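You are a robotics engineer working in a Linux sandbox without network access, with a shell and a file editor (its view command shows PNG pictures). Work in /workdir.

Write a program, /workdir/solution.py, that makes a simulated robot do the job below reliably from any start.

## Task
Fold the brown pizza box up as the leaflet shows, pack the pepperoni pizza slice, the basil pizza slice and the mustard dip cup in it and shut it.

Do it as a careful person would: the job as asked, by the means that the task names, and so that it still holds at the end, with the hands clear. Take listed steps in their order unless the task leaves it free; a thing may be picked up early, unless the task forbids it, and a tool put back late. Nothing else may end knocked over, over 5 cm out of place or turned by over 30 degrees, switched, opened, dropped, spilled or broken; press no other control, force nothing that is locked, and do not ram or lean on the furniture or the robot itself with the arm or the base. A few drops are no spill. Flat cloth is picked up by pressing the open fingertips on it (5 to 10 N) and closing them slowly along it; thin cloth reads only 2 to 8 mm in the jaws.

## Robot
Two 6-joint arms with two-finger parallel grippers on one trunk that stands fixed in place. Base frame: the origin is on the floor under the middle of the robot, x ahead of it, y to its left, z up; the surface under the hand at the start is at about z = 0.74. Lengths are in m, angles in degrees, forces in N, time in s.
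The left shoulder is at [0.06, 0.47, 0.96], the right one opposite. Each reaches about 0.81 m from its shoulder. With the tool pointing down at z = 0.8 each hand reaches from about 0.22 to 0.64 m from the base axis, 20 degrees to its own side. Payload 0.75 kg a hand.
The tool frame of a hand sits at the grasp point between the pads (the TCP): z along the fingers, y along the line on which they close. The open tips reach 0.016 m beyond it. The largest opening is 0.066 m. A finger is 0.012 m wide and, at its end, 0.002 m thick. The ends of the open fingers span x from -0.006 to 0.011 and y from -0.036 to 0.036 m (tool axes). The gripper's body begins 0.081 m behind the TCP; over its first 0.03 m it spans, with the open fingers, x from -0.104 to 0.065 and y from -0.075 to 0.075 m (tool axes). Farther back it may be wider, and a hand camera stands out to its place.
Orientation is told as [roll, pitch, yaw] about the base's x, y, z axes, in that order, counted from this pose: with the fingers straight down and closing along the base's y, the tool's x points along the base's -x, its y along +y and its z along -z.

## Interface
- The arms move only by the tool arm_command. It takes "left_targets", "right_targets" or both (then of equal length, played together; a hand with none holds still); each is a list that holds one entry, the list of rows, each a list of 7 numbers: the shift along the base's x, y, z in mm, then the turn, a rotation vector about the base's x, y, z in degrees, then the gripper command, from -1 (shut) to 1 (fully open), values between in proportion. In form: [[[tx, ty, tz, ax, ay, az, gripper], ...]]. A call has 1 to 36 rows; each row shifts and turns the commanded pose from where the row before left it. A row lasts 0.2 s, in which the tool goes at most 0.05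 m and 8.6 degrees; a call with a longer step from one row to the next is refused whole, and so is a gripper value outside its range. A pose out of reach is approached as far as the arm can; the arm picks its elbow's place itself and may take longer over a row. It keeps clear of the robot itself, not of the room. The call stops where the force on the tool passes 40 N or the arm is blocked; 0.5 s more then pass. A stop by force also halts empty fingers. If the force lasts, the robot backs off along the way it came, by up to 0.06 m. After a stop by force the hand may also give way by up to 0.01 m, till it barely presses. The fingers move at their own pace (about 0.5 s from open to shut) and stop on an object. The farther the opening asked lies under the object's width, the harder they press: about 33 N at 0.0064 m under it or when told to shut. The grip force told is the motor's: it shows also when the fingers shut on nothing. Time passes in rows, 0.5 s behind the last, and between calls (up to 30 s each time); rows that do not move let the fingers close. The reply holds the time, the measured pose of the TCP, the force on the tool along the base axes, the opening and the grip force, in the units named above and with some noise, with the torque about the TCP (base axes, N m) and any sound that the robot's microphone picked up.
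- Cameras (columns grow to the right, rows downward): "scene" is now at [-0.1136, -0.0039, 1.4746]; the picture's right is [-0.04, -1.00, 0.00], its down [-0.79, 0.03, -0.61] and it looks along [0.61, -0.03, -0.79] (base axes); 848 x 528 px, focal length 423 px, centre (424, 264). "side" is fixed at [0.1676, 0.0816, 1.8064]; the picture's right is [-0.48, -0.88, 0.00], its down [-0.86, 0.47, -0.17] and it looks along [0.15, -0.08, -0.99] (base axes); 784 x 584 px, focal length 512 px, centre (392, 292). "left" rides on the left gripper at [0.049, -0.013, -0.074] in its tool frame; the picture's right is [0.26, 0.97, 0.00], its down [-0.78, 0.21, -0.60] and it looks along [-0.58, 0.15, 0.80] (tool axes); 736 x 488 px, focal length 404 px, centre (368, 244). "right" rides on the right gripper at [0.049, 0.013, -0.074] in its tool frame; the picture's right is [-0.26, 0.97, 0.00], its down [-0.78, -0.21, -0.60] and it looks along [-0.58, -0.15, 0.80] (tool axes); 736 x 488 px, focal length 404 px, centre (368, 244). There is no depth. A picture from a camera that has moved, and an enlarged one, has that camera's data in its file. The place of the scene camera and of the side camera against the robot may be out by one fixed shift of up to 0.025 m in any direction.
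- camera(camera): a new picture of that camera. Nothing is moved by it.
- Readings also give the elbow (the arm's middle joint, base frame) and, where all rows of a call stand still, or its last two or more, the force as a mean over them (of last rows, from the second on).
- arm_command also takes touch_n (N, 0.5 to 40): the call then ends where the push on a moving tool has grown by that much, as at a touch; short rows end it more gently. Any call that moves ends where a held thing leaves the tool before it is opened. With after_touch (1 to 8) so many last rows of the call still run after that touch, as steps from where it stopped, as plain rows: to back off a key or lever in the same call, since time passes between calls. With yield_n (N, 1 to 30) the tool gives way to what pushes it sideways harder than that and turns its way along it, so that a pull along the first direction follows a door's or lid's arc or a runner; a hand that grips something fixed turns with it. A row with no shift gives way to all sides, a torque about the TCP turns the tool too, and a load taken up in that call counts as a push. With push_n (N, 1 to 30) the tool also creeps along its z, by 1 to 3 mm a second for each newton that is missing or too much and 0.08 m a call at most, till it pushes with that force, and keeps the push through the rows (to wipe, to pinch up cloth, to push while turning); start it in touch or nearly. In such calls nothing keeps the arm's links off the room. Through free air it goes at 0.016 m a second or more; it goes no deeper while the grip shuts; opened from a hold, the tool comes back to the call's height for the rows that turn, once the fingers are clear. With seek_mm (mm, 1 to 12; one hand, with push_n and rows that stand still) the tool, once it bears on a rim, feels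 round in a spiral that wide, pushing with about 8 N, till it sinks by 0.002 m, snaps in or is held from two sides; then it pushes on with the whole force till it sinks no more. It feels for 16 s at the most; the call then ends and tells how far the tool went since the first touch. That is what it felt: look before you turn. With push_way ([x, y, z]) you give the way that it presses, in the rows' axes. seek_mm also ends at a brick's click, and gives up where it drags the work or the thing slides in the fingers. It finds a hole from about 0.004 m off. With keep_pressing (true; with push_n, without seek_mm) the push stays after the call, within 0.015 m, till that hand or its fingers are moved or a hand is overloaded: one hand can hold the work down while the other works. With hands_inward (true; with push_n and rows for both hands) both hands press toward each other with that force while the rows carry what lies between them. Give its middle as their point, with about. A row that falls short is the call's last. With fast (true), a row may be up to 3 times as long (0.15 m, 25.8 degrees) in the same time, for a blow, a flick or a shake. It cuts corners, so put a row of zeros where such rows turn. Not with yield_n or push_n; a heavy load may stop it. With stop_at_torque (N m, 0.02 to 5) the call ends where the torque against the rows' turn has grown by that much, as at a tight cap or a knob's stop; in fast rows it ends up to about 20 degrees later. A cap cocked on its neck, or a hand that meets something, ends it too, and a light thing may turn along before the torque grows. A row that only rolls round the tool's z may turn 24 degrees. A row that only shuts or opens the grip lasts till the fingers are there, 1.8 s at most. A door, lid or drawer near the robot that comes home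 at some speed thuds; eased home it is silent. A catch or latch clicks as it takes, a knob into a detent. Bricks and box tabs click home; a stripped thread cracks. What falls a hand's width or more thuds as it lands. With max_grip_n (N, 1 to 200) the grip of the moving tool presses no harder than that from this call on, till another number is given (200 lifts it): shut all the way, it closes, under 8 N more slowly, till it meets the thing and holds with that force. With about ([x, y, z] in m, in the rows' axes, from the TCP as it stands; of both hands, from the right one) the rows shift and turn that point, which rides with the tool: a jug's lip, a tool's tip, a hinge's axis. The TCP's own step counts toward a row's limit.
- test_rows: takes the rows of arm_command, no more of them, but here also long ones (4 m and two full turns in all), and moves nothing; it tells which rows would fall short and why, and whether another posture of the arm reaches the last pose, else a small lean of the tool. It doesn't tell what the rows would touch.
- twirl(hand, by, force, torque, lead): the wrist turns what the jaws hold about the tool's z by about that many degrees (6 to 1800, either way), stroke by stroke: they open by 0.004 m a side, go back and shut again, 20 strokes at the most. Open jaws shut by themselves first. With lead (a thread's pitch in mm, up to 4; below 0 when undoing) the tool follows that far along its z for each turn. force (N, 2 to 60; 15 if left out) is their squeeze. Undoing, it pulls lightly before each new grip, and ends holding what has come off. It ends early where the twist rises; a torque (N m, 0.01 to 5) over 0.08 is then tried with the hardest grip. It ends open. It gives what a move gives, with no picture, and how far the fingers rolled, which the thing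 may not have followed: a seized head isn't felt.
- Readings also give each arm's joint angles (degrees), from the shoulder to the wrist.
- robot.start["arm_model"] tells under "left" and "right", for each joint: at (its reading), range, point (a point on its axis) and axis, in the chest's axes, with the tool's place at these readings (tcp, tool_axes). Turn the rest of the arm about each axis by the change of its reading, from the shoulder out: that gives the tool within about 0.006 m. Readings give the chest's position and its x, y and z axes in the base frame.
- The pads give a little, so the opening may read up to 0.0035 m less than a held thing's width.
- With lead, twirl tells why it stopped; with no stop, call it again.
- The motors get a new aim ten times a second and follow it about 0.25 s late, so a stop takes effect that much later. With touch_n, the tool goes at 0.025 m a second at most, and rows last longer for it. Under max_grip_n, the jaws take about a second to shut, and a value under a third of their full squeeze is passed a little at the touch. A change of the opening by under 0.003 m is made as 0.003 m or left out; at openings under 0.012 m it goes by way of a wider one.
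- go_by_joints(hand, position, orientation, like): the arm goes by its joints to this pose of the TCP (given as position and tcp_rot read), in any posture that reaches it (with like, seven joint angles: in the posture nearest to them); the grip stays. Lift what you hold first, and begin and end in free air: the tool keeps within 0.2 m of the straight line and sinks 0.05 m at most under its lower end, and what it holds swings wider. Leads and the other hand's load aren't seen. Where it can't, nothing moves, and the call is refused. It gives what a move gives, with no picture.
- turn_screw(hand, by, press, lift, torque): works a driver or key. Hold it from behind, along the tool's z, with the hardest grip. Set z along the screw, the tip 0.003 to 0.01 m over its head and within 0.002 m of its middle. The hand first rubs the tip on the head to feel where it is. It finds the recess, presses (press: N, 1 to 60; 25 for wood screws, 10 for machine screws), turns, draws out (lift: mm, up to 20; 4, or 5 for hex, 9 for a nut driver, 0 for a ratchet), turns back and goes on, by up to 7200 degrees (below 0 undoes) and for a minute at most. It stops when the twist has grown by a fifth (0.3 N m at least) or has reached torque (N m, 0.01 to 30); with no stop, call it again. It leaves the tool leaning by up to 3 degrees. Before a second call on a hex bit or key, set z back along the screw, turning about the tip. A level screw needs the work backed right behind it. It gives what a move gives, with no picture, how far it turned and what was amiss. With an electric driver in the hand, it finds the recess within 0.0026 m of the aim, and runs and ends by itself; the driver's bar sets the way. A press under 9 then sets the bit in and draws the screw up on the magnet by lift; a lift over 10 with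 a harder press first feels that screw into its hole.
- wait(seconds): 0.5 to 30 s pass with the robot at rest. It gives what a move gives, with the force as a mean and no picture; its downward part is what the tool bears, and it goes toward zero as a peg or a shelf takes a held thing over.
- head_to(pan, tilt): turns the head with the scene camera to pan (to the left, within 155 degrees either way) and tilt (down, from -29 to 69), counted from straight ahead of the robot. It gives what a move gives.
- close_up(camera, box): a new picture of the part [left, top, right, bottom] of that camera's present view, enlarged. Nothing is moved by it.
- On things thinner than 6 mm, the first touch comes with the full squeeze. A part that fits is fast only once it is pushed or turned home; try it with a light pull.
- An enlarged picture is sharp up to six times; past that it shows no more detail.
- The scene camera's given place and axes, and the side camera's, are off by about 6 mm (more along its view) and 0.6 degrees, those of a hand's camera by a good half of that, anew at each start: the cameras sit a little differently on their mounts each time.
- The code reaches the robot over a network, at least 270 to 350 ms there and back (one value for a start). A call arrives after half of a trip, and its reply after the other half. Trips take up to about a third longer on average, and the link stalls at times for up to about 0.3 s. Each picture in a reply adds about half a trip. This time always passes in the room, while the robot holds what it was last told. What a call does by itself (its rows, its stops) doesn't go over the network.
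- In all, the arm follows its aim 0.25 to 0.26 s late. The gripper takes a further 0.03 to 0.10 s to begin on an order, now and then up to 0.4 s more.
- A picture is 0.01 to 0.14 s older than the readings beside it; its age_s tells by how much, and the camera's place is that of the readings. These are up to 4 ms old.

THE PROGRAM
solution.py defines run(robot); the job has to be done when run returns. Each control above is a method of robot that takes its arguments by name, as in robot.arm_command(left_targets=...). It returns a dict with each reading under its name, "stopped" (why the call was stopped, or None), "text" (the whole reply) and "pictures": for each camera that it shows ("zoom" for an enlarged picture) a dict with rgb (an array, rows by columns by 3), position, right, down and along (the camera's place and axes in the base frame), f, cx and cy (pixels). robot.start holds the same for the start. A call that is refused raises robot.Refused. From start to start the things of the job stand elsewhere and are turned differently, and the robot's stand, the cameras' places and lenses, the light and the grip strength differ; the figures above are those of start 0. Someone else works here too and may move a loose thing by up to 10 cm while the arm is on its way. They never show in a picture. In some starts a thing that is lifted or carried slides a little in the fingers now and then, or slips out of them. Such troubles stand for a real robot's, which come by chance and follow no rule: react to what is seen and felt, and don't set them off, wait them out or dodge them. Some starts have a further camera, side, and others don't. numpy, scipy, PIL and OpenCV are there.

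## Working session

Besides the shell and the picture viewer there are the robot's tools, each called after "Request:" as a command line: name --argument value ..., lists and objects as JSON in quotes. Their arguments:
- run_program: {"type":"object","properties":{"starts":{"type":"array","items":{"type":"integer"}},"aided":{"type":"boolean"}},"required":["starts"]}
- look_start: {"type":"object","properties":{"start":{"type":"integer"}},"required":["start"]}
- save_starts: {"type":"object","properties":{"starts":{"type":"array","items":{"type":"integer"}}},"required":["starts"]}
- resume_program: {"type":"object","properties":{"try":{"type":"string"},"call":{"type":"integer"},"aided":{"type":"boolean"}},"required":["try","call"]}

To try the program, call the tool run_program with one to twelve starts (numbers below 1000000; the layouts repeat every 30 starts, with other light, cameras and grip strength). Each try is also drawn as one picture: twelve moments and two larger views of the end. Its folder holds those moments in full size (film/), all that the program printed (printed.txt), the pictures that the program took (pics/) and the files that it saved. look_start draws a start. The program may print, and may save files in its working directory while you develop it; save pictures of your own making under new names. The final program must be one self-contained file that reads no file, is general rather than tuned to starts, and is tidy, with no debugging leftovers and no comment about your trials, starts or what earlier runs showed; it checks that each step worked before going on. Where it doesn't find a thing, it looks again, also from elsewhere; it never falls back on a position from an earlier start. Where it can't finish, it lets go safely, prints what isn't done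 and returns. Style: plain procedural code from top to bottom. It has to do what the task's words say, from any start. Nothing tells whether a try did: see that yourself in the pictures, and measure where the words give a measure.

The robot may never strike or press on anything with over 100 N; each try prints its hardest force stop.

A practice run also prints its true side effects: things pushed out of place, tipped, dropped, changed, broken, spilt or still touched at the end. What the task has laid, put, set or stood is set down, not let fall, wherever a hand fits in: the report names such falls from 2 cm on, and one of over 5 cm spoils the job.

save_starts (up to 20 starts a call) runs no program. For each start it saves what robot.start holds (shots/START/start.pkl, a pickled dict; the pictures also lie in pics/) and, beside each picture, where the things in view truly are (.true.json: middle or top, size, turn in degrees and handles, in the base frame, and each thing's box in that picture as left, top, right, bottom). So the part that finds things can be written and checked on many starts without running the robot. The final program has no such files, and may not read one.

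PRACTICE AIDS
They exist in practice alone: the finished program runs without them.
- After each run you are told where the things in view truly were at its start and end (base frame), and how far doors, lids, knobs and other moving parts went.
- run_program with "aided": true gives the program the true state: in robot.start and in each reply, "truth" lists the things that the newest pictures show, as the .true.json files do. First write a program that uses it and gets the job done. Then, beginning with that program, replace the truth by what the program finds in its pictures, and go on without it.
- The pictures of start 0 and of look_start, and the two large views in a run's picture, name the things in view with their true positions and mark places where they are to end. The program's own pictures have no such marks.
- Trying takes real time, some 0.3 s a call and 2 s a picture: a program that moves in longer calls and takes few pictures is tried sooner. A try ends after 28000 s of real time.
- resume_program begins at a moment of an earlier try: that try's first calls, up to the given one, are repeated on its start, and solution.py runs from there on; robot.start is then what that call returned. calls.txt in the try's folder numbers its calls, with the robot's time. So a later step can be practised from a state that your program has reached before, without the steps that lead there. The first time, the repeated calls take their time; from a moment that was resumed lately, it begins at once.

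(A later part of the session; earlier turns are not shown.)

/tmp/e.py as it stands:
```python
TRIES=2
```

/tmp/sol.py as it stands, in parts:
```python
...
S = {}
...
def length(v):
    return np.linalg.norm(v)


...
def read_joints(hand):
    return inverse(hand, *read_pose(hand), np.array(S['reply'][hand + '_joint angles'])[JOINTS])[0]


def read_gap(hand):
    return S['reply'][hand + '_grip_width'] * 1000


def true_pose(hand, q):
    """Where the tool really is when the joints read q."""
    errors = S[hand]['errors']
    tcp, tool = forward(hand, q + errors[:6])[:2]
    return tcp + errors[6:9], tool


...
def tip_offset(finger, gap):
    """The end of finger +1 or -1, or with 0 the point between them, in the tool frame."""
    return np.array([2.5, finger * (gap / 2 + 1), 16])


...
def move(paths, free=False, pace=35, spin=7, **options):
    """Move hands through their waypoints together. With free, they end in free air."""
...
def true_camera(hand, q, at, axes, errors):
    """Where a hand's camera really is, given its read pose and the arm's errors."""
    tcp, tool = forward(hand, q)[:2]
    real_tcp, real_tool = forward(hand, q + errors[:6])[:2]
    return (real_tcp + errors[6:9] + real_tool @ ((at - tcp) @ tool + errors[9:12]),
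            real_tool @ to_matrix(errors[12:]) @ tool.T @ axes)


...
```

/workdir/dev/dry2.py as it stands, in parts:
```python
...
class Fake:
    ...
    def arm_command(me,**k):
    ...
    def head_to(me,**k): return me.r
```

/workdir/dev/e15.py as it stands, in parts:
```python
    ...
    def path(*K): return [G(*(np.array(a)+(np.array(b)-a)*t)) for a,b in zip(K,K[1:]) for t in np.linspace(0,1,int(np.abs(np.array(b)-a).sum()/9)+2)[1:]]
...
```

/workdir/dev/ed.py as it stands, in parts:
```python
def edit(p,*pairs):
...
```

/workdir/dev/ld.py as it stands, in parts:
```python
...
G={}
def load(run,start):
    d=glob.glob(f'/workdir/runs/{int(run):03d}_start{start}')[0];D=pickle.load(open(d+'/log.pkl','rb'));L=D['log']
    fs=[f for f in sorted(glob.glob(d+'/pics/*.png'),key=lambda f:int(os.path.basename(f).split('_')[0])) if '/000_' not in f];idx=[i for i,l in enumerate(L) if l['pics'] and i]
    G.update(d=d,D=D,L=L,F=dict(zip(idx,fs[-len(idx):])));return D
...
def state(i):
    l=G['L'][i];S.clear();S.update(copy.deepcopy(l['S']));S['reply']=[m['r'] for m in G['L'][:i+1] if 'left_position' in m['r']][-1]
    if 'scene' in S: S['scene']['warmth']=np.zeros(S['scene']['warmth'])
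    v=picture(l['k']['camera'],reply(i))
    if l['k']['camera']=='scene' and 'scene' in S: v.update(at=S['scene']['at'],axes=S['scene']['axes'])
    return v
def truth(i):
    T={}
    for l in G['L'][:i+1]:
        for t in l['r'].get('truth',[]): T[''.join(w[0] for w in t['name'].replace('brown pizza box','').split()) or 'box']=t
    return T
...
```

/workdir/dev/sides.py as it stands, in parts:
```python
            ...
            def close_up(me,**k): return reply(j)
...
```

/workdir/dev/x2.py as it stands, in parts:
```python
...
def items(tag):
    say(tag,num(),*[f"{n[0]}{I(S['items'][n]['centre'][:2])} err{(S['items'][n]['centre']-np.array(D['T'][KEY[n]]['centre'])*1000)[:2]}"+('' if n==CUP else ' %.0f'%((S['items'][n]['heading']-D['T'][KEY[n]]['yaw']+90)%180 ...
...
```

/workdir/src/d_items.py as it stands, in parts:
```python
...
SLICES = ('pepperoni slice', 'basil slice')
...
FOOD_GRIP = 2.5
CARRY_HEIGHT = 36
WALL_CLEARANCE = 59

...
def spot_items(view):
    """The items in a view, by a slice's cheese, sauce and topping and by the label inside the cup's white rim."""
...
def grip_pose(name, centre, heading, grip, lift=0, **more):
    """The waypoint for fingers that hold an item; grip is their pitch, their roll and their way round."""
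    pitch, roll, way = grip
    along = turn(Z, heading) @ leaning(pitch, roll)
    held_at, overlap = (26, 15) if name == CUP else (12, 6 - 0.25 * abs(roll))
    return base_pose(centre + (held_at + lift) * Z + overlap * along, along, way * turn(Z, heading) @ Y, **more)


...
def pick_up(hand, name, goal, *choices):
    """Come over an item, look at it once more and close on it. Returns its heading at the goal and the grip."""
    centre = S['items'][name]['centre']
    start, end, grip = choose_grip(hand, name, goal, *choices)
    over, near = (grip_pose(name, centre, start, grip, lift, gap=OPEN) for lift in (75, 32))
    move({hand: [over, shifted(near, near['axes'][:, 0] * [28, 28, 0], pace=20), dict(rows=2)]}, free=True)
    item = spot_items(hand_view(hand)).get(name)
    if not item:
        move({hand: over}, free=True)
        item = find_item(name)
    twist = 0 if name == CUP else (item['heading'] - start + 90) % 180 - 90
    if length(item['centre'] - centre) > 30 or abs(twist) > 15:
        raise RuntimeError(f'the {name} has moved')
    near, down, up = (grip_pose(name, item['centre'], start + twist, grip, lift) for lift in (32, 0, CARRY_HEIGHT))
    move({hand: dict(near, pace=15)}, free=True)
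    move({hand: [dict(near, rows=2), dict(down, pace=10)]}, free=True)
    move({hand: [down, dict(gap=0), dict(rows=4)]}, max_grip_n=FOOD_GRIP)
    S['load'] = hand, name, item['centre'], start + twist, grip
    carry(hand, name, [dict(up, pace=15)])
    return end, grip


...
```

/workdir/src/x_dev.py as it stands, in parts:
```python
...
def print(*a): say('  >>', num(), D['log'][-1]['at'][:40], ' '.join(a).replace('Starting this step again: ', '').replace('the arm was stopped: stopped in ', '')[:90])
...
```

```bash
cd /workdir; mkdir -p keep; cat src/[a-w]_*.py > keep/v2.py; ./o 069 | cut -c1-130 | grep -E "^==|>>|FAIL|TXT|Error"; python3 dev/sides.py 069 | sed 's/ 1[0-9]*\/[0-9]*\/[0-9]*//g' | cut -c1-150; python3 - <<'E'
import pickle,glob,numpy as np
for d in sorted(glob.glob('/workdir/runs/069_start*')):
    L=pickle.load(open(d+'/log.pkl','rb'))['log'];o=[]
    for i,e in enumerate(L):
        if e['name']=='arm_command' and e['k'].get('max_grip_n',9)<5:
            a={t['name']:t for t in L[i-2]['r'].get('truth',[])};b={t['name']:t for t in e['r'].get('truth',[])}
            m,n=max([(np.linalg.norm(np.subtract(b[n]['centre'],a[n]['centre']))*1000,n) for n in a if n in b and ('slice' in n or 'cup' in n)] or [(-1,'?')])
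            r=e['r'];o.append('%d%s %s%.0f g%.1f'%(i,'H' if L[i-3]['name']=='camera' else 's',n[0],m,1000*min(r['left_grip_width'],r['right_grip_width'])))
    print(d[-7:],' | '.join(o))
E
```

```text
== 069_start10
   TXT #304 fold_front:1179 heard: click, click
== 069_start12
   TXT #317 fold_front:1179 heard: click, click
== 069_start14
   TXT #281 fold_front:1179 heard: click, click
== 069_start5
  >> #54 scene_view:512<look_round:680<find_item: the basil slice has moved.
   TXT #297 fold_front:1179 heard: click, click
== 069_start7
   TXT #290 fold_front:1179 heard: click, click
== 069_start9
   TXT #306 fold_front:1179 heard: click, click
10 n w152/150/8 w153/151/7 w153/151/6 w153/151/5 w153/151/5 w153/151/4 w152/150/3 rest 91 seen 97
10 f w148/146/8 w158/156/8 w158/156/7 w158/157/6 w158/157/5 w158/156/4 w158/156/3 rest 95 seen 96
12 n w148/146/8 w151/149/8 w151/149/8 w151/150/8 w152/150/8 w152/151/7 w153/152/6 rest 92 seen 96
12 f w148/145/8 w158/156/9 w158/156/8 w158/156/7 w158/156/6 w158/156/4 w157/155/3 rest 95 seen 96
14 n w154/152/8 w155/153/7 w155/153/5 w155/154/4 w155/154/3 w155/154/2 w155/153/1 rest 93 seen 96
14 f w147/146/8 w158/155/9 w158/156/8 w158/156/6 w158/156/5 w158/155/4 w158/155/3 rest 95 seen 96
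5 n w149/149/8 w151/151/8 w151/151/7 w152/151/6 w152/152/5 w152/152/4 w152/152/3 rest 91 seen 97
5 f w148/147/8 w156/155/8 w157/156/7 w158/157/6 w158/156/5 w158/157/4 w158/156/3 rest 94 seen 96
7 n w150/150/8 w151/151/7 w152/151/6 w152/151/6 w152/151/5 w152/152/4 w152/151/3 rest 91 seen 99
7 f w148/146/8 w158/156/9 w158/156/7 w158/156/6 w158/156/5 w158/156/4 w158/156/3 rest 95 seen 96
9 n w150/150/8 w152/151/7 w152/152/6 w152/152/5 w152/152/4 w152/152/3 w152/152/2 rest 91 seen 95
9 f w148/147/8 w155/154/8 w157/156/7 w158/157/6 w158/158/5 w158/157/4 w158/157/3 rest 94 seen 96
start10 53H p4 g46.7 | 67H b1 g46.9 | 85H p0 g48.5 | 97H m1 g46.7 | 388H p1 g46.2 | 407H b5 g45.8 | 426H m1 g48.5
start12 62H b1 g44.8 | 80H m2 g47.9 | 92H m1 g47.6 | 401H p9 g45.1 | 420H b3 g47.3 | 439H m1 g48.3
start14 75H m1 g47.9 | 87H m1 g46.4 | 365H p0 g45.6 | 384H b1 g46.7 | 403H p0 g47.5
_start5 63s b1 g45.8 | 81H m1 g48.0 | 93H m1 g48.0 | 381H p1 g44.8 | 400H b1 g46.7 | 419H m1 g48.3
_start7 45H m1 g48.8 | 75H b3 g46.6 | 93H m2 g48.8 | 105H m1 g48.3 | 374H p0 g45.4 | 393H b2 g46.5 | 412H m2 g48.0
_start9 45H m1 g48.8 | 66H p2 g45.5 | 80H b1 g45.5 | 98H m1 g48.8 | 110H m1 g47.5 | 390H p3 g45.5 | 409H p0 g46.5 | 428H m1 g48.2
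```

```bash
cd /workdir && cat > /tmp/t.py <<'E'
import sys;sys.path.insert(0,'/workdir/dev')
from ld import *
for st,i,key,name in ((12,401,'pps',SLICES[0]),(10,407,'bps',SLICES[1]),(10,53,'pps',SLICES[0])):
    D=load(69,st);L=G['L'];v=state(i-3);h=L[i-3]['k']['camera']
    at,axes=true_camera(h,read_joints(h),v['at'],v['axes'],S[h]['errors']);v.update(at=at,axes=axes)
    it=spot_items(v)[name];print(st,'hand',it,'head',S['items'][name])
    if st==12: cv2.imwrite('/tmp/m.png',v['rgb'][...,::-1].astype('u1'))
    for j in range(i-4,i+2):
        if 'left_position' not in L[j]['r']: continue
        S['reply']=L[j]['r'];p,A=true_pose(h,read_joints(h));q,B=true_pose(h,L[j]['tips'][h][1]);t=truth(j)[key]
        print('  ',j,'tip',p+A@tip_offset(0,0),'plan',q+B@tip_offset(0,0),'true',np.array(t['centre'])*1000,t['yaw'],t['tilt'],'F',L[j]['r'][h+'_ft_force'])
E
python3 /tmp/t.py
```

```text
12 hand {'centre': array([342.96, 397.55, 740.  ]), 'heading': 84.2894058227539} head {'centre': array([342.13, 397.79, 740.  ]), 'heading': 84.2894058227539}
   397 tip [339.83 427.48 781.4 ] plan [344.91 425.65 778.  ] true [344. 397. 750.] -96.0 0 F [0.2, 0.2, 1.8]
   399 tip [348.33 397.05 779.05] plan [342.96 397.55 778.  ] true [344. 397. 750.] -96.0 0 F [-2.1, 0.6, 1.8]
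   400 tip [338.56 397.48 744.18] plan [342.96 397.55 746.  ] true [344. 397. 750.] -96.0 0 F [0.2, 1.4, 1.5]
   401 tip [351.38 397.29 750.89] plan [342.96 397.55 746.  ] true [353. 398. 750.] -96.0 0 F [-1.0, 0.4, 0.7]
   402 tip [347.56 396.22 783.93] plan [342.96 397.55 782.  ] true [349. 396. 783.] -96.0 0 F [1.1, 0.0, -3.8]
10 hand {'centre': array([385.25, 483.25, 740.  ]), 'heading': 45.0} head {'centre': array([385.16, 481.53, 740.  ]), 'heading': 43.191261291503906}
   403 tip [405.98 502.35 777.3 ] plan [405.57 500.69 778.  ] true [381. 483. 750.] -136.0 0 F [-2.0, -0.6, 2.4]
   405 tip [383.61 482.65 778.75] plan [385.25 483.25 778.  ] true [381. 483. 750.] -136.0 0 F [2.9, 0.9, -1.6]
   406 tip [383.55 482.56 744.99] plan [385.25 483.25 746.  ] true [381. 483. 750.] -136.0 0 F [0.8, -0.4, 0.6]
   407 tip [392.72 483.99 750.09] plan [385.25 483.25 746.  ] true [385. 480. 750.] -135.0 0 F [0.8, 0.7, 0.9]
   408 tip [388.18 483.67 782.81] plan [385.25 483.25 782.  ] true [381. 479. 783.] -135.0 1 F [-0.1, 0.5, -3.4]
10 hand {'centre': array([469.87, 389.28, 740.  ]), 'heading': 59.03623962402344} head {'centre': array([470.01, 387.69, 740.  ]), 'heading': 59.036251068115234}
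   49 tip [487.17 411.21 778.18] plan [484.42 411.7  778.  ] true [467. 389. 750.] -121.0 0 F [-3.1, -0.6, 1.3]
   51 tip [468.18 389.62 777.02] plan [469.87 389.28 778.  ] true [467. 389. 750.] -121.0 0 F [4.4, -0.8, -1.4]
   52 tip [468.35 389.72 746.23] plan [469.87 389.28 746.  ] true [467. 389. 750.] -121.0 0 F [-1.0, 0.1, 0.8]
   53 tip [474.1  388.22 746.48] plan [469.87 389.28 746.  ] true [471. 387. 750.] -121.0 0 F [-0.7, 0.0, 0.4]
   54 tip [471.96 389.15 781.21] plan [469.87 389.28 782.  ] true [468. 388. 785.] -121.0 0 F [0.5, 0.3, -4.3]
```

```bash
cd /workdir && cat > dev/pk.py <<'E'
import sys;sys.path.insert(0,'/workdir/dev')
from ld import *
for run in map(int,sys.argv[1:]):
  R=[];Q=[]
  for d in sorted(glob.glob('/workdir/runs/%03d_start*'%run)):
    D=load(run,int(d.split('start')[1]));L=G['L']
    for i,e in enumerate(L):
        if e['name']!='arm_command': continue
        grab=e['k'].get('max_grip_n',9)<5; put=e['at'].startswith('set_down') and L[i-1]['at'].startswith('carry')
        if not(grab or put): continue
        S.clear();S.update(copy.deepcopy(L[max(k for k in G['F'] if k<i)]['S']));r=(e if grab else L[i-1])['r'];h='left' if r['left_grip_width']<r['right_grip_width'] else 'right';o=[]
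        for j in range(i-2,i+1):
            if 'left_position' not in L[j]['r']: o.append([0,0,0]);continue
            S['reply']=L[j]['r'];p,A=true_pose(h,read_joints(h));q,B=true_pose(h,L[j]['tips'][h][1]);er=p+A@tip_offset(0,0)-q-B@tip_offset(0,0)
            o.append([er@B[:,1],er@B[:,0],er[2]])
        (R if grab else Q).append(o)
  for n,a in (('grab',np.array(R)),('put',np.array(Q))):
    print(run,n,len(a))
    for k in range(3): print('   step',k-2,'across rms %.1f max %.1f'%(np.sqrt((a[:,k,0]**2).mean()),abs(a[:,k,0]).max()),'along rms %.1f'%np.sqrt((a[:,k,1]**2).mean()),'z mean %.1f min %.1f max %.1f'%(a[:,k,2].mean(),a[:,k,2].min(),a[:,k,2].max()))
E
python3 dev/pk.py 69 68 63
```

```text
69 grab 39
   step -2 across rms 1.6 max 5.4 along rms 1.4 z mean -0.0 min -6.4 max 5.3
   step -1 across rms 1.1 max 4.4 along rms 1.1 z mean -0.1 min -3.4 max 4.1
   step 0 across rms 2.0 max 8.4 along rms 1.8 z mean -0.3 min -3.9 max 4.9
69 put 39
   step -2 across rms 1.9 max 4.6 along rms 1.4 z mean 1.2 min -2.8 max 4.3
   step -1 across rms 1.5 max 3.8 along rms 1.5 z mean 0.4 min -2.9 max 6.4
   step 0 across rms 1.4 max 4.5 along rms 1.5 z mean -1.0 min -5.7 max 2.0
68 grab 30
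   step -2 across rms 1.3 max 3.5 along rms 1.4 z mean 0.4 min -1.5 max 2.2
   step -1 across rms 1.0 max 2.5 along rms 1.0 z mean -0.0 min -3.6 max 2.1
   step 0 across rms 1.0 max 2.1 along rms 1.8 z mean 0.1 min -4.6 max 2.3
68 put 30
   step -2 across rms 1.5 max 3.2 along rms 1.4 z mean 1.6 min -2.6 max 4.8
   step -1 across rms 1.1 max 3.4 along rms 1.2 z mean 0.2 min -4.1 max 6.4
   step 0 across rms 1.4 max 2.9 along rms 1.4 z mean -0.4 min -4.4 max 2.7
63 grab 36
   step -2 across rms 1.2 max 3.1 along rms 1.4 z mean 0.3 min -1.3 max 3.5
   step -1 across rms 1.1 max 2.3 along rms 0.9 z mean -0.1 min -2.3 max 1.7
   step 0 across rms 1.9 max 6.2 along rms 1.9 z mean -0.2 min -4.6 max 3.7
63 put 35
   step -2 across rms 1.9 max 4.7 along rms 1.8 z mean 1.3 min -2.5 max 4.6
   step -1 across rms 1.5 max 3.9 along rms 1.6 z mean 0.2 min -1.8 max 3.2
   step 0 across rms 1.0 max 2.0 along rms 1.6 z mean -1.2 min -4.3 max 1.2
```

```bash
cd /workdir && python3 - <<'E'
import sys; sys.path.insert(0,'dev'); from ed import edit
edit('d_items.py',(("    near, down, up = (grip_pose(name, item['centre'], start + twist","    S['load'] = hand, name"),"""    over, near, down, up = (grip_pose(name, item['centre'], start + twist, grip, lift) for lift in (50, 28, 0, CARRY_HEIGHT))
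    move({hand: [over, near]}, free=True, pace=15)
    move({hand: [near, down, dict(rows=2), dict(gap=0), dict(rows=4)]}, pace=10, max_grip_n=FOOD_GRIP)
"""))
E
cat > dev/sl.py <<'E'
import sys;sys.path.insert(0,'/workdir/dev')
from ld import *
for run in map(int,sys.argv[1:]):
  for d in sorted(glob.glob('/workdir/runs/%03d_start*'%run)):
    D=load(run,int(d.split('start')[1]));L=G['L']
    for i,e in enumerate(L):
        if e['name']!='arm_command' or e['k'].get('max_grip_n',9)>=5: continue
        S.clear();S.update(copy.deepcopy(L[max(k for k in G['F'] if k<i)]['S']));r=e['r'];h='left' if r['left_grip_width']<r['right_grip_width'] else 'right';o=[]
        S['reply']=r;p,A=true_pose(h,read_joints(h));T=truth(i);key=min(('pps','bps','mdc'),key=lambda k:length(np.array(T[k]['centre'])*1000-p))
        for j in range(i,i+12):
            if j>=len(L) or 'left_position' not in L[j]['r']: continue
            S['reply']=L[j]['r']
            if read_gap(h)>55: break
            t=[t for t in L[j]['r'].get('truth',[]) if ''.join(w[0] for w in t['name'].split())==key]
            if not t: continue
            p,A=true_pose(h,read_joints(h));o.append([j,*((np.array(t[0]['centre'])*1000-p)@A),t[0]['tilt'],t[0]['centre'][2]*1000-740,read_gap(h)])
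        o=np.array(o)
        if len(o) and (np.abs(o[:,3]-o[0,3]).max()>3 or o[:,4].max()>4): print(d[-11:],key,[' '.join('%.0f'%x for x in r) for r in o[:,[0,3,4,5,6]]])
E
python3 dev/sl.py 54 55 56 63 68 69 | cut -c1-220
```

```text
/054_start1 pps ['89 12 0 10 44', '90 141 0 10 34', '91 29 0 10 10']
054_start13 bps ['54 17 1 10 48', '55 65 0 10 20', '56 101 0 10 0']
/054_start5 bps ['54 11 0 10 45', '55 19 3 13 46']
/055_start1 mdc ['61 12 0 15 49', '62 13 0 48 49', '63 14 5 54 48', '64 14 4 25 48']
/055_start3 bps ['121 8 0 13 46', '122 8 0 45 46', '123 5 0 56 46', '124 6 1 27 46']
/055_start7 mdc ['93 14 0 15 49', '94 14 0 47 49', '95 17 1 51 49', '96 17 0 21 49']
063_start18 pps ['73 15 0 10 43', '74 19 0 38 43', '75 19 0 37 43', '76 19 0 14 43']
/063_start3 bps ['121 10 0 13 46', '122 10 0 44 46', '123 7 0 55 46', '124 7 0 24 46']
/063_start6 pps ['75 10 0 13 45', '76 10 0 44 45', '77 18 0 44 45', '78 17 0 12 45']
/068_start2 mdc ['92 9 0 18 48', '93 10 1 48 48', '94 13 1 54 48', '95 12 0 23 48']
/068_start2 bps ['388 12 0 10 47', '389 12 0 42 47', '390 9 2 50 47', '392 8 1 75 47', '393 8 1 26 47']
/068_start4 mdc ['94 13 0 15 49', '95 14 0 49 49', '96 17 1 52 49', '97 16 1 18 49']
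/068_start5 mdc ['85 7 0 18 47', '86 7 0 52 47', '87 9 1 57 47', '88 2 0 33 46', '89 2 0 28 46', '90 1 1 86 46', '91 0 0 34 46']
/068_start5 mdc ['100 10 0 18 48', '101 11 0 48 48', '102 12 0 54 48', '103 4 0 31 47']
/068_start8 bps ['55 13 0 10 0', '56 46 0 10 0', '57 48 0 10 0', '58 49 0 10 0']
/068_start8 mdc ['83 12 0 15 48', '84 12 0 52 48', '85 13 4 53 48', '86 12 5 29 48']
/068_start8 bps ['396 12 0 10 44', '397 13 0 43 45', '398 16 0 42 45', '400 16 1 66 45', '401 16 1 17 45']
/068_start8 mdc ['415 11 0 14 47', '416 11 0 50 47', '417 8 1 53 47', '419 8 1 78 47', '420 8 0 28 47']
/069_start9 mdc ['98 12 0 15 49', '99 12 0 51 49', '100 16 1 50 49', '101 15 0 22 49']
```

```bash
cd /workdir && python3 - <<'E'
import sys; sys.path.insert(0,'dev'); from ed import edit
edit('d_items.py',("WALL_CLEARANCE = 59","WALL_CLEARANCE = 67"))
E
ls shots | tr '\n' ' '; python3 - <<'E'
import json,glob
for s in range(20):
    T={}
    for f in glob.glob(f'/workdir/shots/{s}/**/*.true.json',recursive=True):
        j=json.load(open(f)); j=j if isinstance(j,list) else j.get('things',j)
        for t in j: T[t['name']]=t
    o=[]
    for n,t in T.items():
        if 'box ' not in n or 'leaflet' in n: o.append('%s(%d,%d,%d)'%(n.split()[-1][0] if 'leaflet' in n or n.endswith('box') else n[:3],t['centre'][0]*1000,t['centre'][1]*1000,t.get('yaw',0)))
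    print(s,*sorted(o))
print([t for n,t in T.items() if 'leaflet' in n])
E
```

```text
0 1 10 11 12 13 14 15 16 17 18 19 2 3 4 5 6 7 8 9 0 b(387,65,176) bas(444,413,85) mus(506,-392,157) pep(351,388,-86)
1 b(459,85,166) bas(594,357,-77) mus(518,-459,115) pep(437,397,-123)
2 b(448,121,-179) bas(584,386,-21) mus(616,-373,-42) pep(328,361,17)
3 b(444,-94,28) bas(664,381,179) mus(500,-410,-117) pep(454,358,146)
4 b(427,38,173) bas(484,370,163) mus(521,-404,120) pep(607,314,-76)
5 b(443,88,-174) bas(606,325,-5) mus(544,-426,-41) pep(387,403,167)
6 b(437,-44,15) bas(584,385,105) mus(440,-454,173) pep(331,443,-89)
7 b(465,116,167) bas(681,480,-128) mus(501,-364,20) pep(421,442,-107)
8 b(383,21,171) bas(578,314,153) mus(405,-421,79) pep(360,416,42)
9 b(435,95,-179) bas(641,388,27) mus(394,-335,-127) pep(401,391,125)
10 b(399,18,165) bas(630,337,-136) mus(509,-440,101) pep(467,389,-121)
11 b(449,218,161) bas(623,433,-111) mus(355,-419,40) pep(383,497,116)
12 b(412,76,156) bas(596,326,-58) mus(346,-407,28) pep(344,397,-96)
13 b(481,-8,-167) bas(660,299,169) mus(438,-439,-78) pep(355,390,34)
14 b(443,121,169) bas(528,360,162) mus(533,-383,8) pep(498,504,-166)
15 b(474,101,-172) bas(583,365,161) mus(467,-448,-68) pep(461,381,99)
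16 b(378,127,-177) bas(586,380,135) mus(413,-346,-141) pep(421,470,-64)
17 b(448,91,178) bas(589,346,-129) mus(467,-462,130) pep(362,402,159)
18 b(429,35,161) bas(681,401,-68) mus(541,-357,24) pep(512,310,3)
19 b(365,142,-172) bas(506,428,-50) mus(349,-309,-129) pep(358,478,-178)
[]
```

```bash
cd /workdir && python3 - <<'E'
import pickle,glob
seen={}
for d in sorted(glob.glob('/workdir/runs/0[56]*_start*')):
    s=int(d.split('start')[1])
    if s in seen: continue
    try: L=pickle.load(open(d+'/log.pkl','rb'))['log']
    except Exception: continue
    for l in L:
        for t in l['r'].get('truth',[]):
            if 'leaflet' in t['name'] and s not in seen: seen[s]=t
for s in sorted(seen): print(s,seen[s]['centre'],seen[s].get('size'),seen[s].get('yaw'),seen[s].get('tilt'))
E
./mk /tmp/e.py
```

```text
0 [0.731, -0.038, 0.873] [0.42, 0.193, 0.265] -99.0 0
1 [0.799, 0.034, 0.873] [0.42, 0.193, 0.265] -71.0 0
2 [0.732, 0.042, 0.873] [0.42, 0.193, 0.265] -90.0 0
3 [0.787, 0.041, 0.873] [0.42, 0.193, 0.265] -80.0 0
4 [0.754, -0.175, 0.873] [0.42, 0.193, 0.265] -102.0 0
5 [0.786, -0.055, 0.873] [0.42, 0.193, 0.265] -95.0 0
6 [0.736, -0.123, 0.873] [0.42, 0.193, 0.265] -94.0 0
7 [0.77, 0.089, 0.873] [0.42, 0.193, 0.265] -81.0 0
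8 [0.75, 0.015, 0.873] [0.42, 0.193, 0.265] -77.0 0
9 [0.754, 0.054, 0.873] [0.42, 0.193, 0.265] -79.0 0
10 [0.769, -0.066, 0.873] [0.42, 0.193, 0.265] -73.0 0
11 [0.783, 0.023, 0.873] [0.42, 0.193, 0.265] -87.0 0
12 [0.757, -0.037, 0.873] [0.42, 0.193, 0.265] -83.0 0
13 [0.801, -0.005, 0.873] [0.42, 0.193, 0.265] -82.0 0
14 [0.716, 0.03, 0.873] [0.42, 0.193, 0.265] -93.0 0
18 [0.735, -0.092, 0.873] [0.42, 0.193, 0.265] -94.0 0
```

Request:
run_program --starts '[11,15,16,17,19,33]' --aided true

```text
start 11: the program ran to its end; ended at 1098 s after 443 calls; force stops 0; side effects: none; picture: runs/070_start11/film.png
truly, at the start (base frame, m): brown pizza box middle [0.449, 0.218, 0.741], turned 161.0 degrees; pepperoni pizza slice middle [0.383, 0.497, 0.75], turned 116.0 degrees; brown pizza box inside top [0.449, 0.216, 0.743], turned 161.0 degrees; basil pizza slice middle [0.623, 0.433, 0.75], turned -111.0 degrees; mustard dip cup middle [0.355, -0.419, 0.754], turned 40.0 degrees; brown pizza box lid middle [0.371, -0.01, 0.741], turned to 0.0 degrees (shut 90.0, open 0.0); brown pizza box right lid wing middle [0.268, 0.022, 0.741], turned to 0.0 degrees (shut 90.0, open 0.0); brown pizza box lid flap middle [0.335, -0.118, 0.741], turned to 0.0 degrees (shut 90.0, open 0.0); brown pizza box back wall middle [0.409, 0.101, 0.741], turned to -0.0 degrees (shut 90.0, open 0.0); brown pizza box left lid wing middle [0.473, -0.048, 0.741], turned to 0.0 degrees (shut 90.0, open 0.0); brown pizza box right back ear middle [0.298, 0.14, 0.741], turned to 0.0 degrees (shut 90.0, open 0.0); brown pizza box left back ear middle [0.521, 0.064, 0.741], turned to 0.0 degrees (shut 90.0, open 0.0); brown pizza box right side middle [0.338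, 0.256, 0.741], turned to 0.0 degrees (shut 90.0, open 0.0); brown pizza box right front ear middle [0.378, 0.374, 0.741], turned to -0.0 degrees (shut 90.0, open 0.0); brown pizza box front wall middle [0.489, 0.335, 0.741], turned to -0.0 degrees (shut 90.0, open 0.0); brown pizza box wall top middle [0.498, 0.361, 0.741], turned to -0.0 degrees (shut 90.0, open 0.0)
truly, at the end (base frame, m): brown pizza box middle [0.377, 0.024, 0.741], turned -180.0 degrees; pepperoni pizza slice middle [0.409, 0.05, 0.753], turned 90.0 degrees; brown pizza box inside top [0.377, 0.022, 0.743], turned -180.0 degrees; basil pizza slice middle [0.344, 0.05, 0.753], turned -90.0 degrees; mustard dip cup middle [0.378, -0.031, 0.757], turned 42.0 degrees; brown pizza box wall top middle [0.377, 0.12, 0.79], turned to 88.2 degrees (shut 90.0, open 0.0)
truly, parts that move: brown pizza box lid turns from 90 (shut) to 0 (open) degrees: 0 at the start, 0 to 91.9 on the way, 91.9 at the end; brown pizza box right lid wing turns from 90 (shut) to 0 (open) degrees: 0 at the start, 0 to 145.7 on the way, 87.8 at the end; brown pizza box lid flap turns from 90 (shut) to 0 (open) degrees: 0 at the start, -24.9 to 127.1 on the way, 88.3 at the end; brown pizza box back wall turns from 90 (shut) to 0 (open) degrees: -0 at the start, -0 to 90.5 on the way, 90 at the end; brown pizza box left lid wing turns from 90 (shut) to 0 (open) degrees: 0 at the start, 0 to 147 on the way, 87.8 at the end; brown pizza box right back ear turns from 90 (shut) to 0 (open) degrees: 0 at the start, -51.5 to 162.6 on the way, 89.6 at the end; brown pizza box left back ear turns from 90 (shut) to 0 (open) degrees: 0 at the start, -71.7 to 160.2 on the way, 89.6 at the end; brown pizza box right side turns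 from 90 (shut) to 0 (open) degrees: 0 at the start, 0 to 152.5 on the way, 89.9 at the end

start 15: the program ran to its end; ended at 1099 s after 426 calls; force stops 0; side effects: none; picture: runs/070_start15/film.png
truly, at the start (base frame, m): brown pizza box middle [0.474, 0.101, 0.741], turned -172.0 degrees; pepperoni pizza slice middle [0.461, 0.381, 0.75], turned 99.0 degrees; brown pizza box inside top [0.474, 0.099, 0.743], turned -172.0 degrees; basil pizza slice middle [0.583, 0.365, 0.75], turned 161.0 degrees; mustard dip cup middle [0.467, -0.448, 0.754], turned -68.0 degrees; brown pizza box right back ear middle [0.373, -0.037, 0.741], turned to 0.0 degrees (shut 90.0, open 0.0); brown pizza box right lid wing middle [0.399, -0.156, 0.741], turned to 0.0 degrees (shut 90.0, open 0.0); brown pizza box right side middle [0.357, 0.085, 0.741], turned to 0.0 degrees (shut 90.0, open 0.0); brown pizza box back wall middle [0.49, -0.022, 0.741], turned to -0.0 degrees (shut 90.0, open 0.0); brown pizza box inner wall middle [0.45, 0.276, 0.741], turned to 0.0 degrees (shut 90.0, open 0.0); brown pizza box wall top middle [0.453, 0.25, 0.741], turned to -0.0 degrees (shut 90.0, open 0.0); brown pizza box front wall middle [0.457, 0.223, 0.741], turned to -0.0 degrees (shut 90.0, open 0.0); brown pizza box right front ear middle [0.34, 0.208, 0.741], turned to -0.0 degrees (shut 90.0, open 0.0); brown pizza box lid middle [0.506, -0.139, 0.741], turned to 0.0 degrees (shut 90.0, open 0.0); brown pizza box left front ear middle [0.574, 0.24, 0.741], turned to -0.0 degrees (shut 90.0, open 0.0); brown pizza box lid flap middle [0.522, -0.251, 0.741], turned to 0.0 degrees (shut 90.0, open 0.0)
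truly, at the end (base frame, m): brown pizza box middle [0.365, 0.02, 0.741], turned 180.0 degrees; pepperoni pizza slice middle [0.397, 0.045, 0.753], turned 90.0 degrees; brown pizza box inside top [0.365, 0.018, 0.743], turned 180.0 degrees; basil pizza slice middle [0.328, 0.042, 0.753], turned 90.0 degrees; mustard dip cup middle [0.363, -0.036, 0.757], turned -68.0 degrees; brown pizza box wall top middle [0.365, 0.116, 0.79], turned to 89.4 degrees (shut 90.0, open 0.0)
truly, parts that move: brown pizza box right back ear turns from 90 (shut) to 0 (open) degrees: 0 at the start, -55.1 to 163 on the way, 89.6 at the end; brown pizza box right lid wing turns from 90 (shut) to 0 (open) degrees: 0 at the start, 0 to 145.7 on the way, 87.8 at the end; brown pizza box right side turns from 90 (shut) to 0 (open) degrees: 0 at the start, 0 to 153.5 on the way, 89.9 at the end; brown pizza box back wall turns from 90 (shut) to 0 (open) degrees: -0 at the start, -0 to 90.5 on the way, 89.9 at the end; brown pizza box inner wall turns from 90 (shut) to 0 (open) degrees: 0 at the start, -0.8 to 102.3 on the way, 89.7 at the end; brown pizza box wall top turns from 90 (shut) to 0 (open) degrees: -0 at the start, -0 to 98.2 on the way, 89.4 at the end; brown pizza box front wall turns from 90 (shut) to 0 (open) degrees: -0 at the start, -0 to 90.5 on the way, 89.4 at the end; brown pizza box right front ear turns from 90 (shut) to 0 (open) degrees: -0 at the start, -55.2 to 161.8 on the way, 89.6 at the end

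start 16: the program ran to its end; ended at 1049 s after 424 calls; force stops 0; side effects: none; picture: runs/070_start16/film.png
truly, at the start (base frame, m): brown pizza box middle [0.378, 0.127, 0.741], turned -177.0 degrees; pepperoni pizza slice middle [0.421, 0.47, 0.75], turned -64.0 degrees; brown pizza box inside top [0.378, 0.125, 0.743], turned -177.0 degrees; basil pizza slice middle [0.586, 0.38, 0.75], turned 135.0 degrees; mustard dip cup middle [0.413, -0.346, 0.754], turned -141.0 degrees; brown pizza box right back ear middle [0.267, -0.002, 0.741], turned to 0.0 degrees (shut 90.0, open 0.0); brown pizza box back wall middle [0.385, 0.004, 0.741], turned to -0.0 degrees (shut 90.0, open 0.0); brown pizza box right lid wing middle [0.283, -0.123, 0.741], turned to 0.0 degrees (shut 90.0, open 0.0); brown pizza box right side middle [0.26, 0.12, 0.741], turned to 0.0 degrees (shut 90.0, open 0.0); brown pizza box lid middle [0.391, -0.114, 0.741], turned to 0.0 degrees (shut 90.0, open 0.0); brown pizza box inner wall middle [0.369, 0.304, 0.741], turned to 0.0 degrees (shut 90.0, open 0.0); brown pizza box left back ear middle [0.503, 0.011, 0.741], turned to 0.0 degrees (shut 90.0, open 0.0); brown pizza box wall top middle [0.37, 0.277, 0.741], turned to -0.0 degrees (shut 90.0, open 0.0); brown pizza box front wall middle [0.371, 0.25, 0.741], turned to -0.0 degrees (shut 90.0, open 0.0); brown pizza box left lid wing middle [0.5, -0.112, 0.741], turned to 0.0 degrees (shut 90.0, open 0.0); brown pizza box right front ear middle [0.254, 0.245, 0.741], turned to -0.0 degrees (shut 90.0, open 0.0)
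truly, at the end (base frame, m): brown pizza box middle [0.369, 0.021, 0.741], turned 179.0 degrees; pepperoni pizza slice middle [0.404, 0.041, 0.753], turned -91.0 degrees; brown pizza box inside top [0.369, 0.019, 0.743], turned 179.0 degrees; basil pizza slice middle [0.335, 0.043, 0.753], turned 89.0 degrees; mustard dip cup middle [0.37, -0.038, 0.757], turned -141.0 degrees; brown pizza box wall top middle [0.37, 0.117, 0.79], turned to 89.9 degrees (shut 90.0, open 0.0)
truly, parts that move: brown pizza box right back ear turns from 90 (shut) to 0 (open) degrees: 0 at the start, -59 to 161.7 on the way, 89.8 at the end; brown pizza box back wall turns from 90 (shut) to 0 (open) degrees: -0 at the start, -0 to 90.5 on the way, 90.3 at the end; brown pizza box right lid wing turns from 90 (shut) to 0 (open) degrees: 0 at the start, -0.2 to 145 on the way, 87.8 at the end; brown pizza box right side turns from 90 (shut) to 0 (open) degrees: 0 at the start, 0 to 154.7 on the way, 90 at the end; brown pizza box lid turns from 90 (shut) to 0 (open) degrees: 0 at the start, 0 to 91.8 on the way, 91.8 at the end; brown pizza box inner wall turns from 90 (shut) to 0 (open) degrees: 0 at the start, -1.3 to 100.8 on the way, 89.3 at the end; brown pizza box left back ear turns from 90 (shut) to 0 (open) degrees: 0 at the start, -72.9 to 160 on the way, 89.8 at the end; brown pizza box wall top turns from 90 (shut) to 0 (open) degrees: -0 at the start, -0 to 98 on the way, 89.9 at the end

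start 17: the program ran to its end; ended at 1057 s after 415 calls; force stops 0; side effects: none; picture: runs/070_start17/film.png
truly, at the start (base frame, m): brown pizza box middle [0.448, 0.091, 0.741], turned 178.0 degrees; pepperoni pizza slice middle [0.362, 0.402, 0.75], turned 159.0 degrees; brown pizza box inside top [0.448, 0.089, 0.743], turned 178.0 degrees; basil pizza slice middle [0.589, 0.346, 0.75], turned -129.0 degrees; mustard dip cup middle [0.467, -0.462, 0.754], turned 130.0 degrees; brown pizza box inner wall middle [0.454, 0.268, 0.741], turned to 0.0 degrees (shut 90.0, open 0.0); brown pizza box wall top middle [0.453, 0.241, 0.741], turned to -0.0 degrees (shut 90.0, open 0.0); brown pizza box right back ear middle [0.326, -0.028, 0.741], turned to 0.0 degrees (shut 90.0, open 0.0); brown pizza box front wall middle [0.452, 0.214, 0.741], turned to -0.0 degrees (shut 90.0, open 0.0); brown pizza box right front ear middle [0.334, 0.219, 0.741], turned to -0.0 degrees (shut 90.0, open 0.0); brown pizza box back wall middle [0.444, -0.032, 0.741], turned to -0.0 degrees (shut 90.0, open 0.0); brown pizza box right lid wing middle [0.332, -0.15, 0.741], turned to 0.0 degrees (shut 90.0, open 0.0); brown pizza box right side middle [0.33, 0.095, 0.741], turned to 0.0 degrees (shut 90.0, open 0.0); brown pizza box lid middle [0.44, -0.15, 0.741], turned to 0.0 degrees (shut 90.0, open 0.0); brown pizza box left front ear middle [0.57, 0.212, 0.741], turned to -0.0 degrees (shut 90.0, open 0.0); brown pizza box left back ear middle [0.562, -0.036, 0.741], turned to 0.0 degrees (shut 90.0, open 0.0)
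truly, at the end (base frame, m): brown pizza box middle [0.367, 0.017, 0.741], turned -179.0 degrees; pepperoni pizza slice middle [0.401, 0.042, 0.753], turned 91.0 degrees; basil pizza slice middle [0.334, 0.04, 0.753], turned -89.0 degrees; mustard dip cup middle [0.366, -0.035, 0.757], turned 135.0 degrees; brown pizza box wall top middle [0.366, 0.113, 0.79], turned to 90.2 degrees (shut 90.0, open 0.0)
truly, parts that move: brown pizza box inner wall turns from 90 (shut) to 0 (open) degrees: 0 at the start, -1.4 to 98.2 on the way, 89 at the end; brown pizza box wall top turns from 90 (shut) to 0 (open) degrees: -0 at the start, -0 to 98.2 on the way, 90.2 at the end; brown pizza box right back ear turns from 90 (shut) to 0 (open) degrees: 0 at the start, -56.3 to 162.3 on the way, 89.5 at the end; brown pizza box front wall turns from 90 (shut) to 0 (open) degrees: -0 at the start, -0 to 90.5 on the way, 89.4 at the end; brown pizza box right front ear turns from 90 (shut) to 0 (open) degrees: -0 at the start, -56.3 to 162.3 on the way, 89.6 at the end; brown pizza box back wall turns from 90 (shut) to 0 (open) degrees: -0 at the start, -0 to 90.5 on the way, 89.1 at the end; brown pizza box right lid wing turns from 90 (shut) to 0 (open) degrees: 0 at the start, 0 to 148.1 on the way, 88.2 at the end; brown pizza box right side turns from 90 (shut) to 0 (open) degrees: 0 at the start, 0 to 153.8 on the way, 90 at the end

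start 19: the program ran to its end; ended at 1040 s after 420 calls; force stops 0; side effects: none; picture: runs/070_start19/film.png
truly, at the start (base frame, m): brown pizza box middle [0.365, 0.142, 0.741], turned -172.0 degrees; pepperoni pizza slice middle [0.358, 0.478, 0.75], turned -178.0 degrees; brown pizza box inside top [0.366, 0.141, 0.743], turned -172.0 degrees; basil pizza slice middle [0.506, 0.428, 0.75], turned -50.0 degrees; mustard dip cup middle [0.349, -0.309, 0.754], turned -129.0 degrees; brown pizza box right back ear middle [0.267, 0.004, 0.741], turned to 0.0 degrees (shut 90.0, open 0.0); brown pizza box back wall middle [0.383, 0.02, 0.741], turned to -0.0 degrees (shut 90.0, open 0.0); brown pizza box right side middle [0.248, 0.125, 0.741], turned to 0.0 degrees (shut 90.0, open 0.0); brown pizza box right lid wing middle [0.294, -0.116, 0.741], turned to 0.0 degrees (shut 90.0, open 0.0); brown pizza box lid middle [0.401, -0.096, 0.741], turned to 0.0 degrees (shut 90.0, open 0.0); brown pizza box inner wall middle [0.339, 0.318, 0.741], turned to 0.0 degrees (shut 90.0, open 0.0); brown pizza box wall top middle [0.343, 0.291, 0.741], turned to 0.0 degrees (shut 90.0, open 0.0); brown pizza box left back ear middle [0.5, 0.038, 0.741], turned to 0.0 degrees (shut 90.0, open 0.0); brown pizza box right front ear middle [0.23, 0.249, 0.741], turned to -0.0 degrees (shut 90.0, open 0.0); brown pizza box front wall middle [0.347, 0.264, 0.741], turned to -0.0 degrees (shut 90.0, open 0.0); brown pizza box left side middle [0.482, 0.16, 0.741], turned to 0.0 degrees (shut 90.0, open 0.0)
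truly, at the end (base frame, m): brown pizza box middle [0.371, 0.016, 0.741], turned -180.0 degrees; pepperoni pizza slice middle [0.405, 0.042, 0.753], turned 91.0 degrees; brown pizza box inside top [0.371, 0.015, 0.743], turned -180.0 degrees; basil pizza slice middle [0.338, 0.041, 0.753], turned -89.0 degrees; mustard dip cup middle [0.372, -0.04, 0.757], turned -129.0 degrees; brown pizza box wall top middle [0.37, 0.112, 0.79], turned to 89.1 degrees (shut 90.0, open 0.0)
truly, parts that move: brown pizza box right back ear turns from 90 (shut) to 0 (open) degrees: 0 at the start, -52.4 to 161 on the way, 90 at the end; brown pizza box back wall turns from 90 (shut) to 0 (open) degrees: -0 at the start, -0 to 90.5 on the way, 90.5 at the end; brown pizza box right side turns from 90 (shut) to 0 (open) degrees: 0 at the start, 0 to 152.7 on the way, 89.9 at the end; brown pizza box right lid wing turns from 90 (shut) to 0 (open) degrees: 0 at the start, 0 to 148.3 on the way, 88.4 at the end; brown pizza box lid turns from 90 (shut) to 0 (open) degrees: 0 at the start, 0 to 91.6 on the way, 91.6 at the end; brown pizza box inner wall turns from 90 (shut) to 0 (open) degrees: 0 at the start, -1.5 to 98.5 on the way, 90.1 at the end; brown pizza box wall top turns from 90 (shut) to 0 (open) degrees: 0 at the start, 0 to 98.2 on the way, 89.1 at the end; brown pizza box left back ear turns from 90 (shut) to 0 (open) degrees: 0 at the start, -69.4 to 163.8 on the way, 90 at the end

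start 33: the program ran to its end; ended at 1147 s after 470 calls; force stops 0; side effects: none; picture: runs/070_start33/film.png
truly, at the start (base frame, m): brown pizza box middle [0.444, -0.094, 0.741], turned 28.0 degrees; pepperoni pizza slice middle [0.454, 0.358, 0.75], turned 146.0 degrees; brown pizza box inside top [0.443, -0.093, 0.743], turned 28.0 degrees; basil pizza slice middle [0.665, 0.381, 0.75], turned 179.0 degrees; mustard dip cup middle [0.5, -0.41, 0.754], turned -117.0 degrees; brown pizza box left side middle [0.339, -0.149, 0.741], turned to 0.0 degrees (shut 90.0, open 0.0); brown pizza box lid middle [0.331, 0.119, 0.741], turned to -0.0 degrees (shut 90.0, open 0.0); brown pizza box lid flap middle [0.278, 0.22, 0.741], turned to 0.0 degrees (shut 90.0, open 0.0); brown pizza box left back ear middle [0.282, -0.041, 0.741], turned to 0.0 degrees (shut 90.0, open 0.0); brown pizza box right lid wing middle [0.426, 0.173, 0.741], turned to 0.0 degrees (shut 90.0, open 0.0); brown pizza box left front ear middle [0.398, -0.26, 0.741], turned to -0.0 degrees (shut 90.0, open 0.0); brown pizza box left lid wing middle [0.234, 0.071, 0.741], turned to 0.0 degrees (shut 90.0, open 0.0); brown pizza box back wall middle [0.386, 0.015, 0.741], turned to -0.0 degrees (shut 90.0, open 0.0); brown pizza box front wall middle [0.501, -0.203, 0.741], turned to -0.0 degrees (shut 90.0, open 0.0); brown pizza box right back ear middle [0.491, 0.069, 0.741], turned to 0.0 degrees (shut 90.0, open 0.0); brown pizza box wall top middle [0.514, -0.228, 0.741], turned to -0.0 degrees (shut 90.0, open 0.0)
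truly, at the end (base frame, m): brown pizza box middle [0.378, -0.019, 0.741], turned -1.0 degrees; pepperoni pizza slice middle [0.411, -0.045, 0.753], turned -90.0 degrees; brown pizza box inside top [0.378, -0.017, 0.743], turned -1.0 degrees; basil pizza slice middle [0.345, -0.041, 0.753], turned -91.0 degrees; mustard dip cup middle [0.38, 0.04, 0.757], turned -117.0 degrees; brown pizza box wall top middle [0.377, -0.115, 0.79], turned to 89.4 degrees (shut 90.0, open 0.0)
truly, parts that move: brown pizza box left side turns from 90 (shut) to 0 (open) degrees: 0 at the start, 0 to 154.1 on the way, 89.9 at the end; brown pizza box lid turns from 90 (shut) to 0 (open) degrees: -0 at the start, -0 to 92.9 on the way, 92.9 at the end; brown pizza box lid flap turns from 90 (shut) to 0 (open) degrees: 0 at the start, -23.7 to 127.1 on the way, 87.2 at the end; brown pizza box left back ear turns from 90 (shut) to 0 (open) degrees: 0 at the start, -57.2 to 160.7 on the way, 89.6 at the end; brown pizza box right lid wing turns from 90 (shut) to 0 (open) degrees: 0 at the start, -0.3 to 145.4 on the way, 87.8 at the end; brown pizza box left front ear turns from 90 (shut) to 0 (open) degrees: -0 at the start, -57.2 to 162.5 on the way, 89.6 at the end; brown pizza box left lid wing turns from 90 (shut) to 0 (open) degrees: 0 at the start, 0 to 149.4 on the way, 88.9 at the end; brown pizza box back wall turns from 90 (shut) to 0 (open) degrees: -0 at the start, -0 to 90.5 on the way, 89.4 at the end
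```

```bash
cd /workdir; cat src/[a-w]_*.py > keep/v3.py; ./o 070 | cut -c1-130 | grep -E "^==|>>|FAIL|TXT|Error"; ls start0/pics; ls runs/070_start33/film | tr '\n' ' '
```

```text
== 070_start11
   TXT #287 fold_front:1178 heard: click, click
  >> #406 scene_view:512<look_round:680<find_item: the dip cup has moved.
== 070_start15
   TXT #281 fold_front:1178 heard: click, click
== 070_start16
   TXT #273 fold_front:1178 heard: click, click
== 070_start17
   TXT #270 fold_front:1178 heard: click, click
== 070_start19
   TXT #275 fold_front:1178 heard: click, click
== 070_start33
  >> #95 pause:305<holds_item:741<carry:768<pick_ the pepperoni slice is not in the fingers.
   TXT #325 fold_front:1178 heard: click, click
000_left.json
000_left.png
000_right.json
000_right.png
000_scene.json
000_scene.png
000_side.json
000_side.png
00_0s.png 01_38s.png 02_74s.png 03_117s.png 04_174s.png 05_253s.png 06_390s.png 07_542s.png 08_710s.png 09_833s.png 10_983s.png 11_1147s.png 
```

View /workdir/runs/070_start33/film.png

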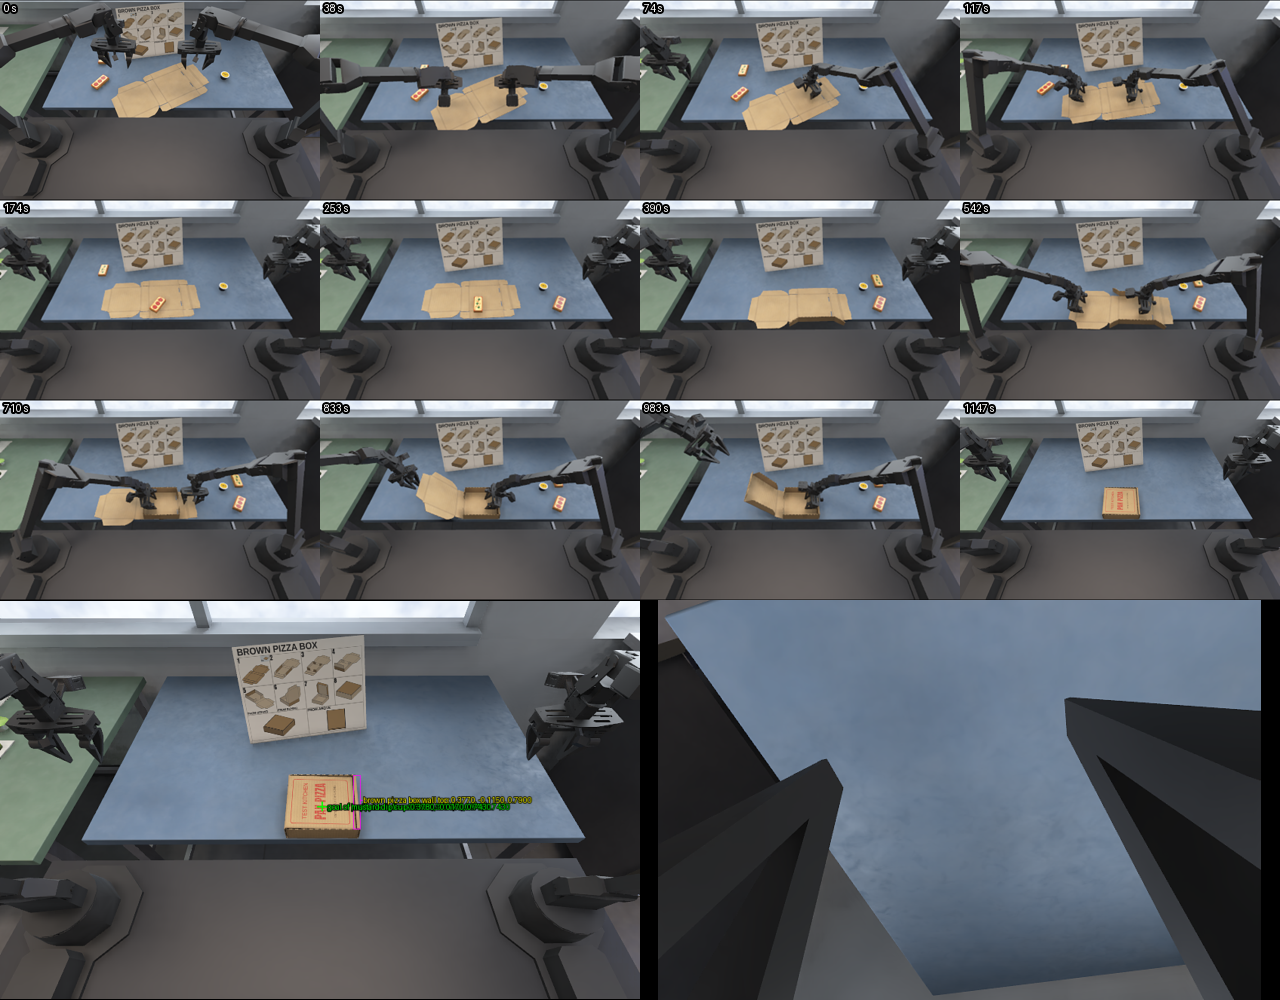

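```bash
cd /workdir && cat > /tmp/t.py <<'E'
import sys;sys.path.insert(0,'/workdir/dev')
from ld import *
ims=[]
for run,st in ((70,33),(70,16)):
    D=load(run,st);L=G['L']
    idx=[i for i in G['F'] if 'survey' in L[i]['at']]
    im=cv2.imread(G['F'][idx[2]]);print(im.shape);ims.append(im)
print([f for f in glob.glob('/workdir/runs/00[1-5]*/pics/*zoom*')][:6])
cv2.imwrite('/tmp/m.png',np.hstack([cv2.resize(i,(800,int(800*i.shape[0]/i.shape[1])))[:260] for i in ims]))
E
python3 /tmp/t.py; cat > solution.py <<'E'
def run(robot):
    import numpy as np
    robot.arm_command(left_targets=[[[0,40,0,0,0,0,1]]*6], right_targets=[[[0,-45,0,0,0,0,1]]*6])
    r = robot.head_to(pan=0, tilt=36)
    robot.close_up(camera='scene', box=[290,180,580,360])
E
```

```text
(528, 848, 3)
(528, 848, 3)
['/workdir/runs/002_start0/pics/011_zoom.png', '/workdir/runs/002_start0/pics/007_zoom.json', '/workdir/runs/002_start0/pics/004_zoom.png', '/workdir/runs/002_start0/pics/008_zoom.png', '/workdir/runs/002_start0/pics/003_zoom.json', '/workdir/runs/002_start0/pics/005_zoom.png']
```

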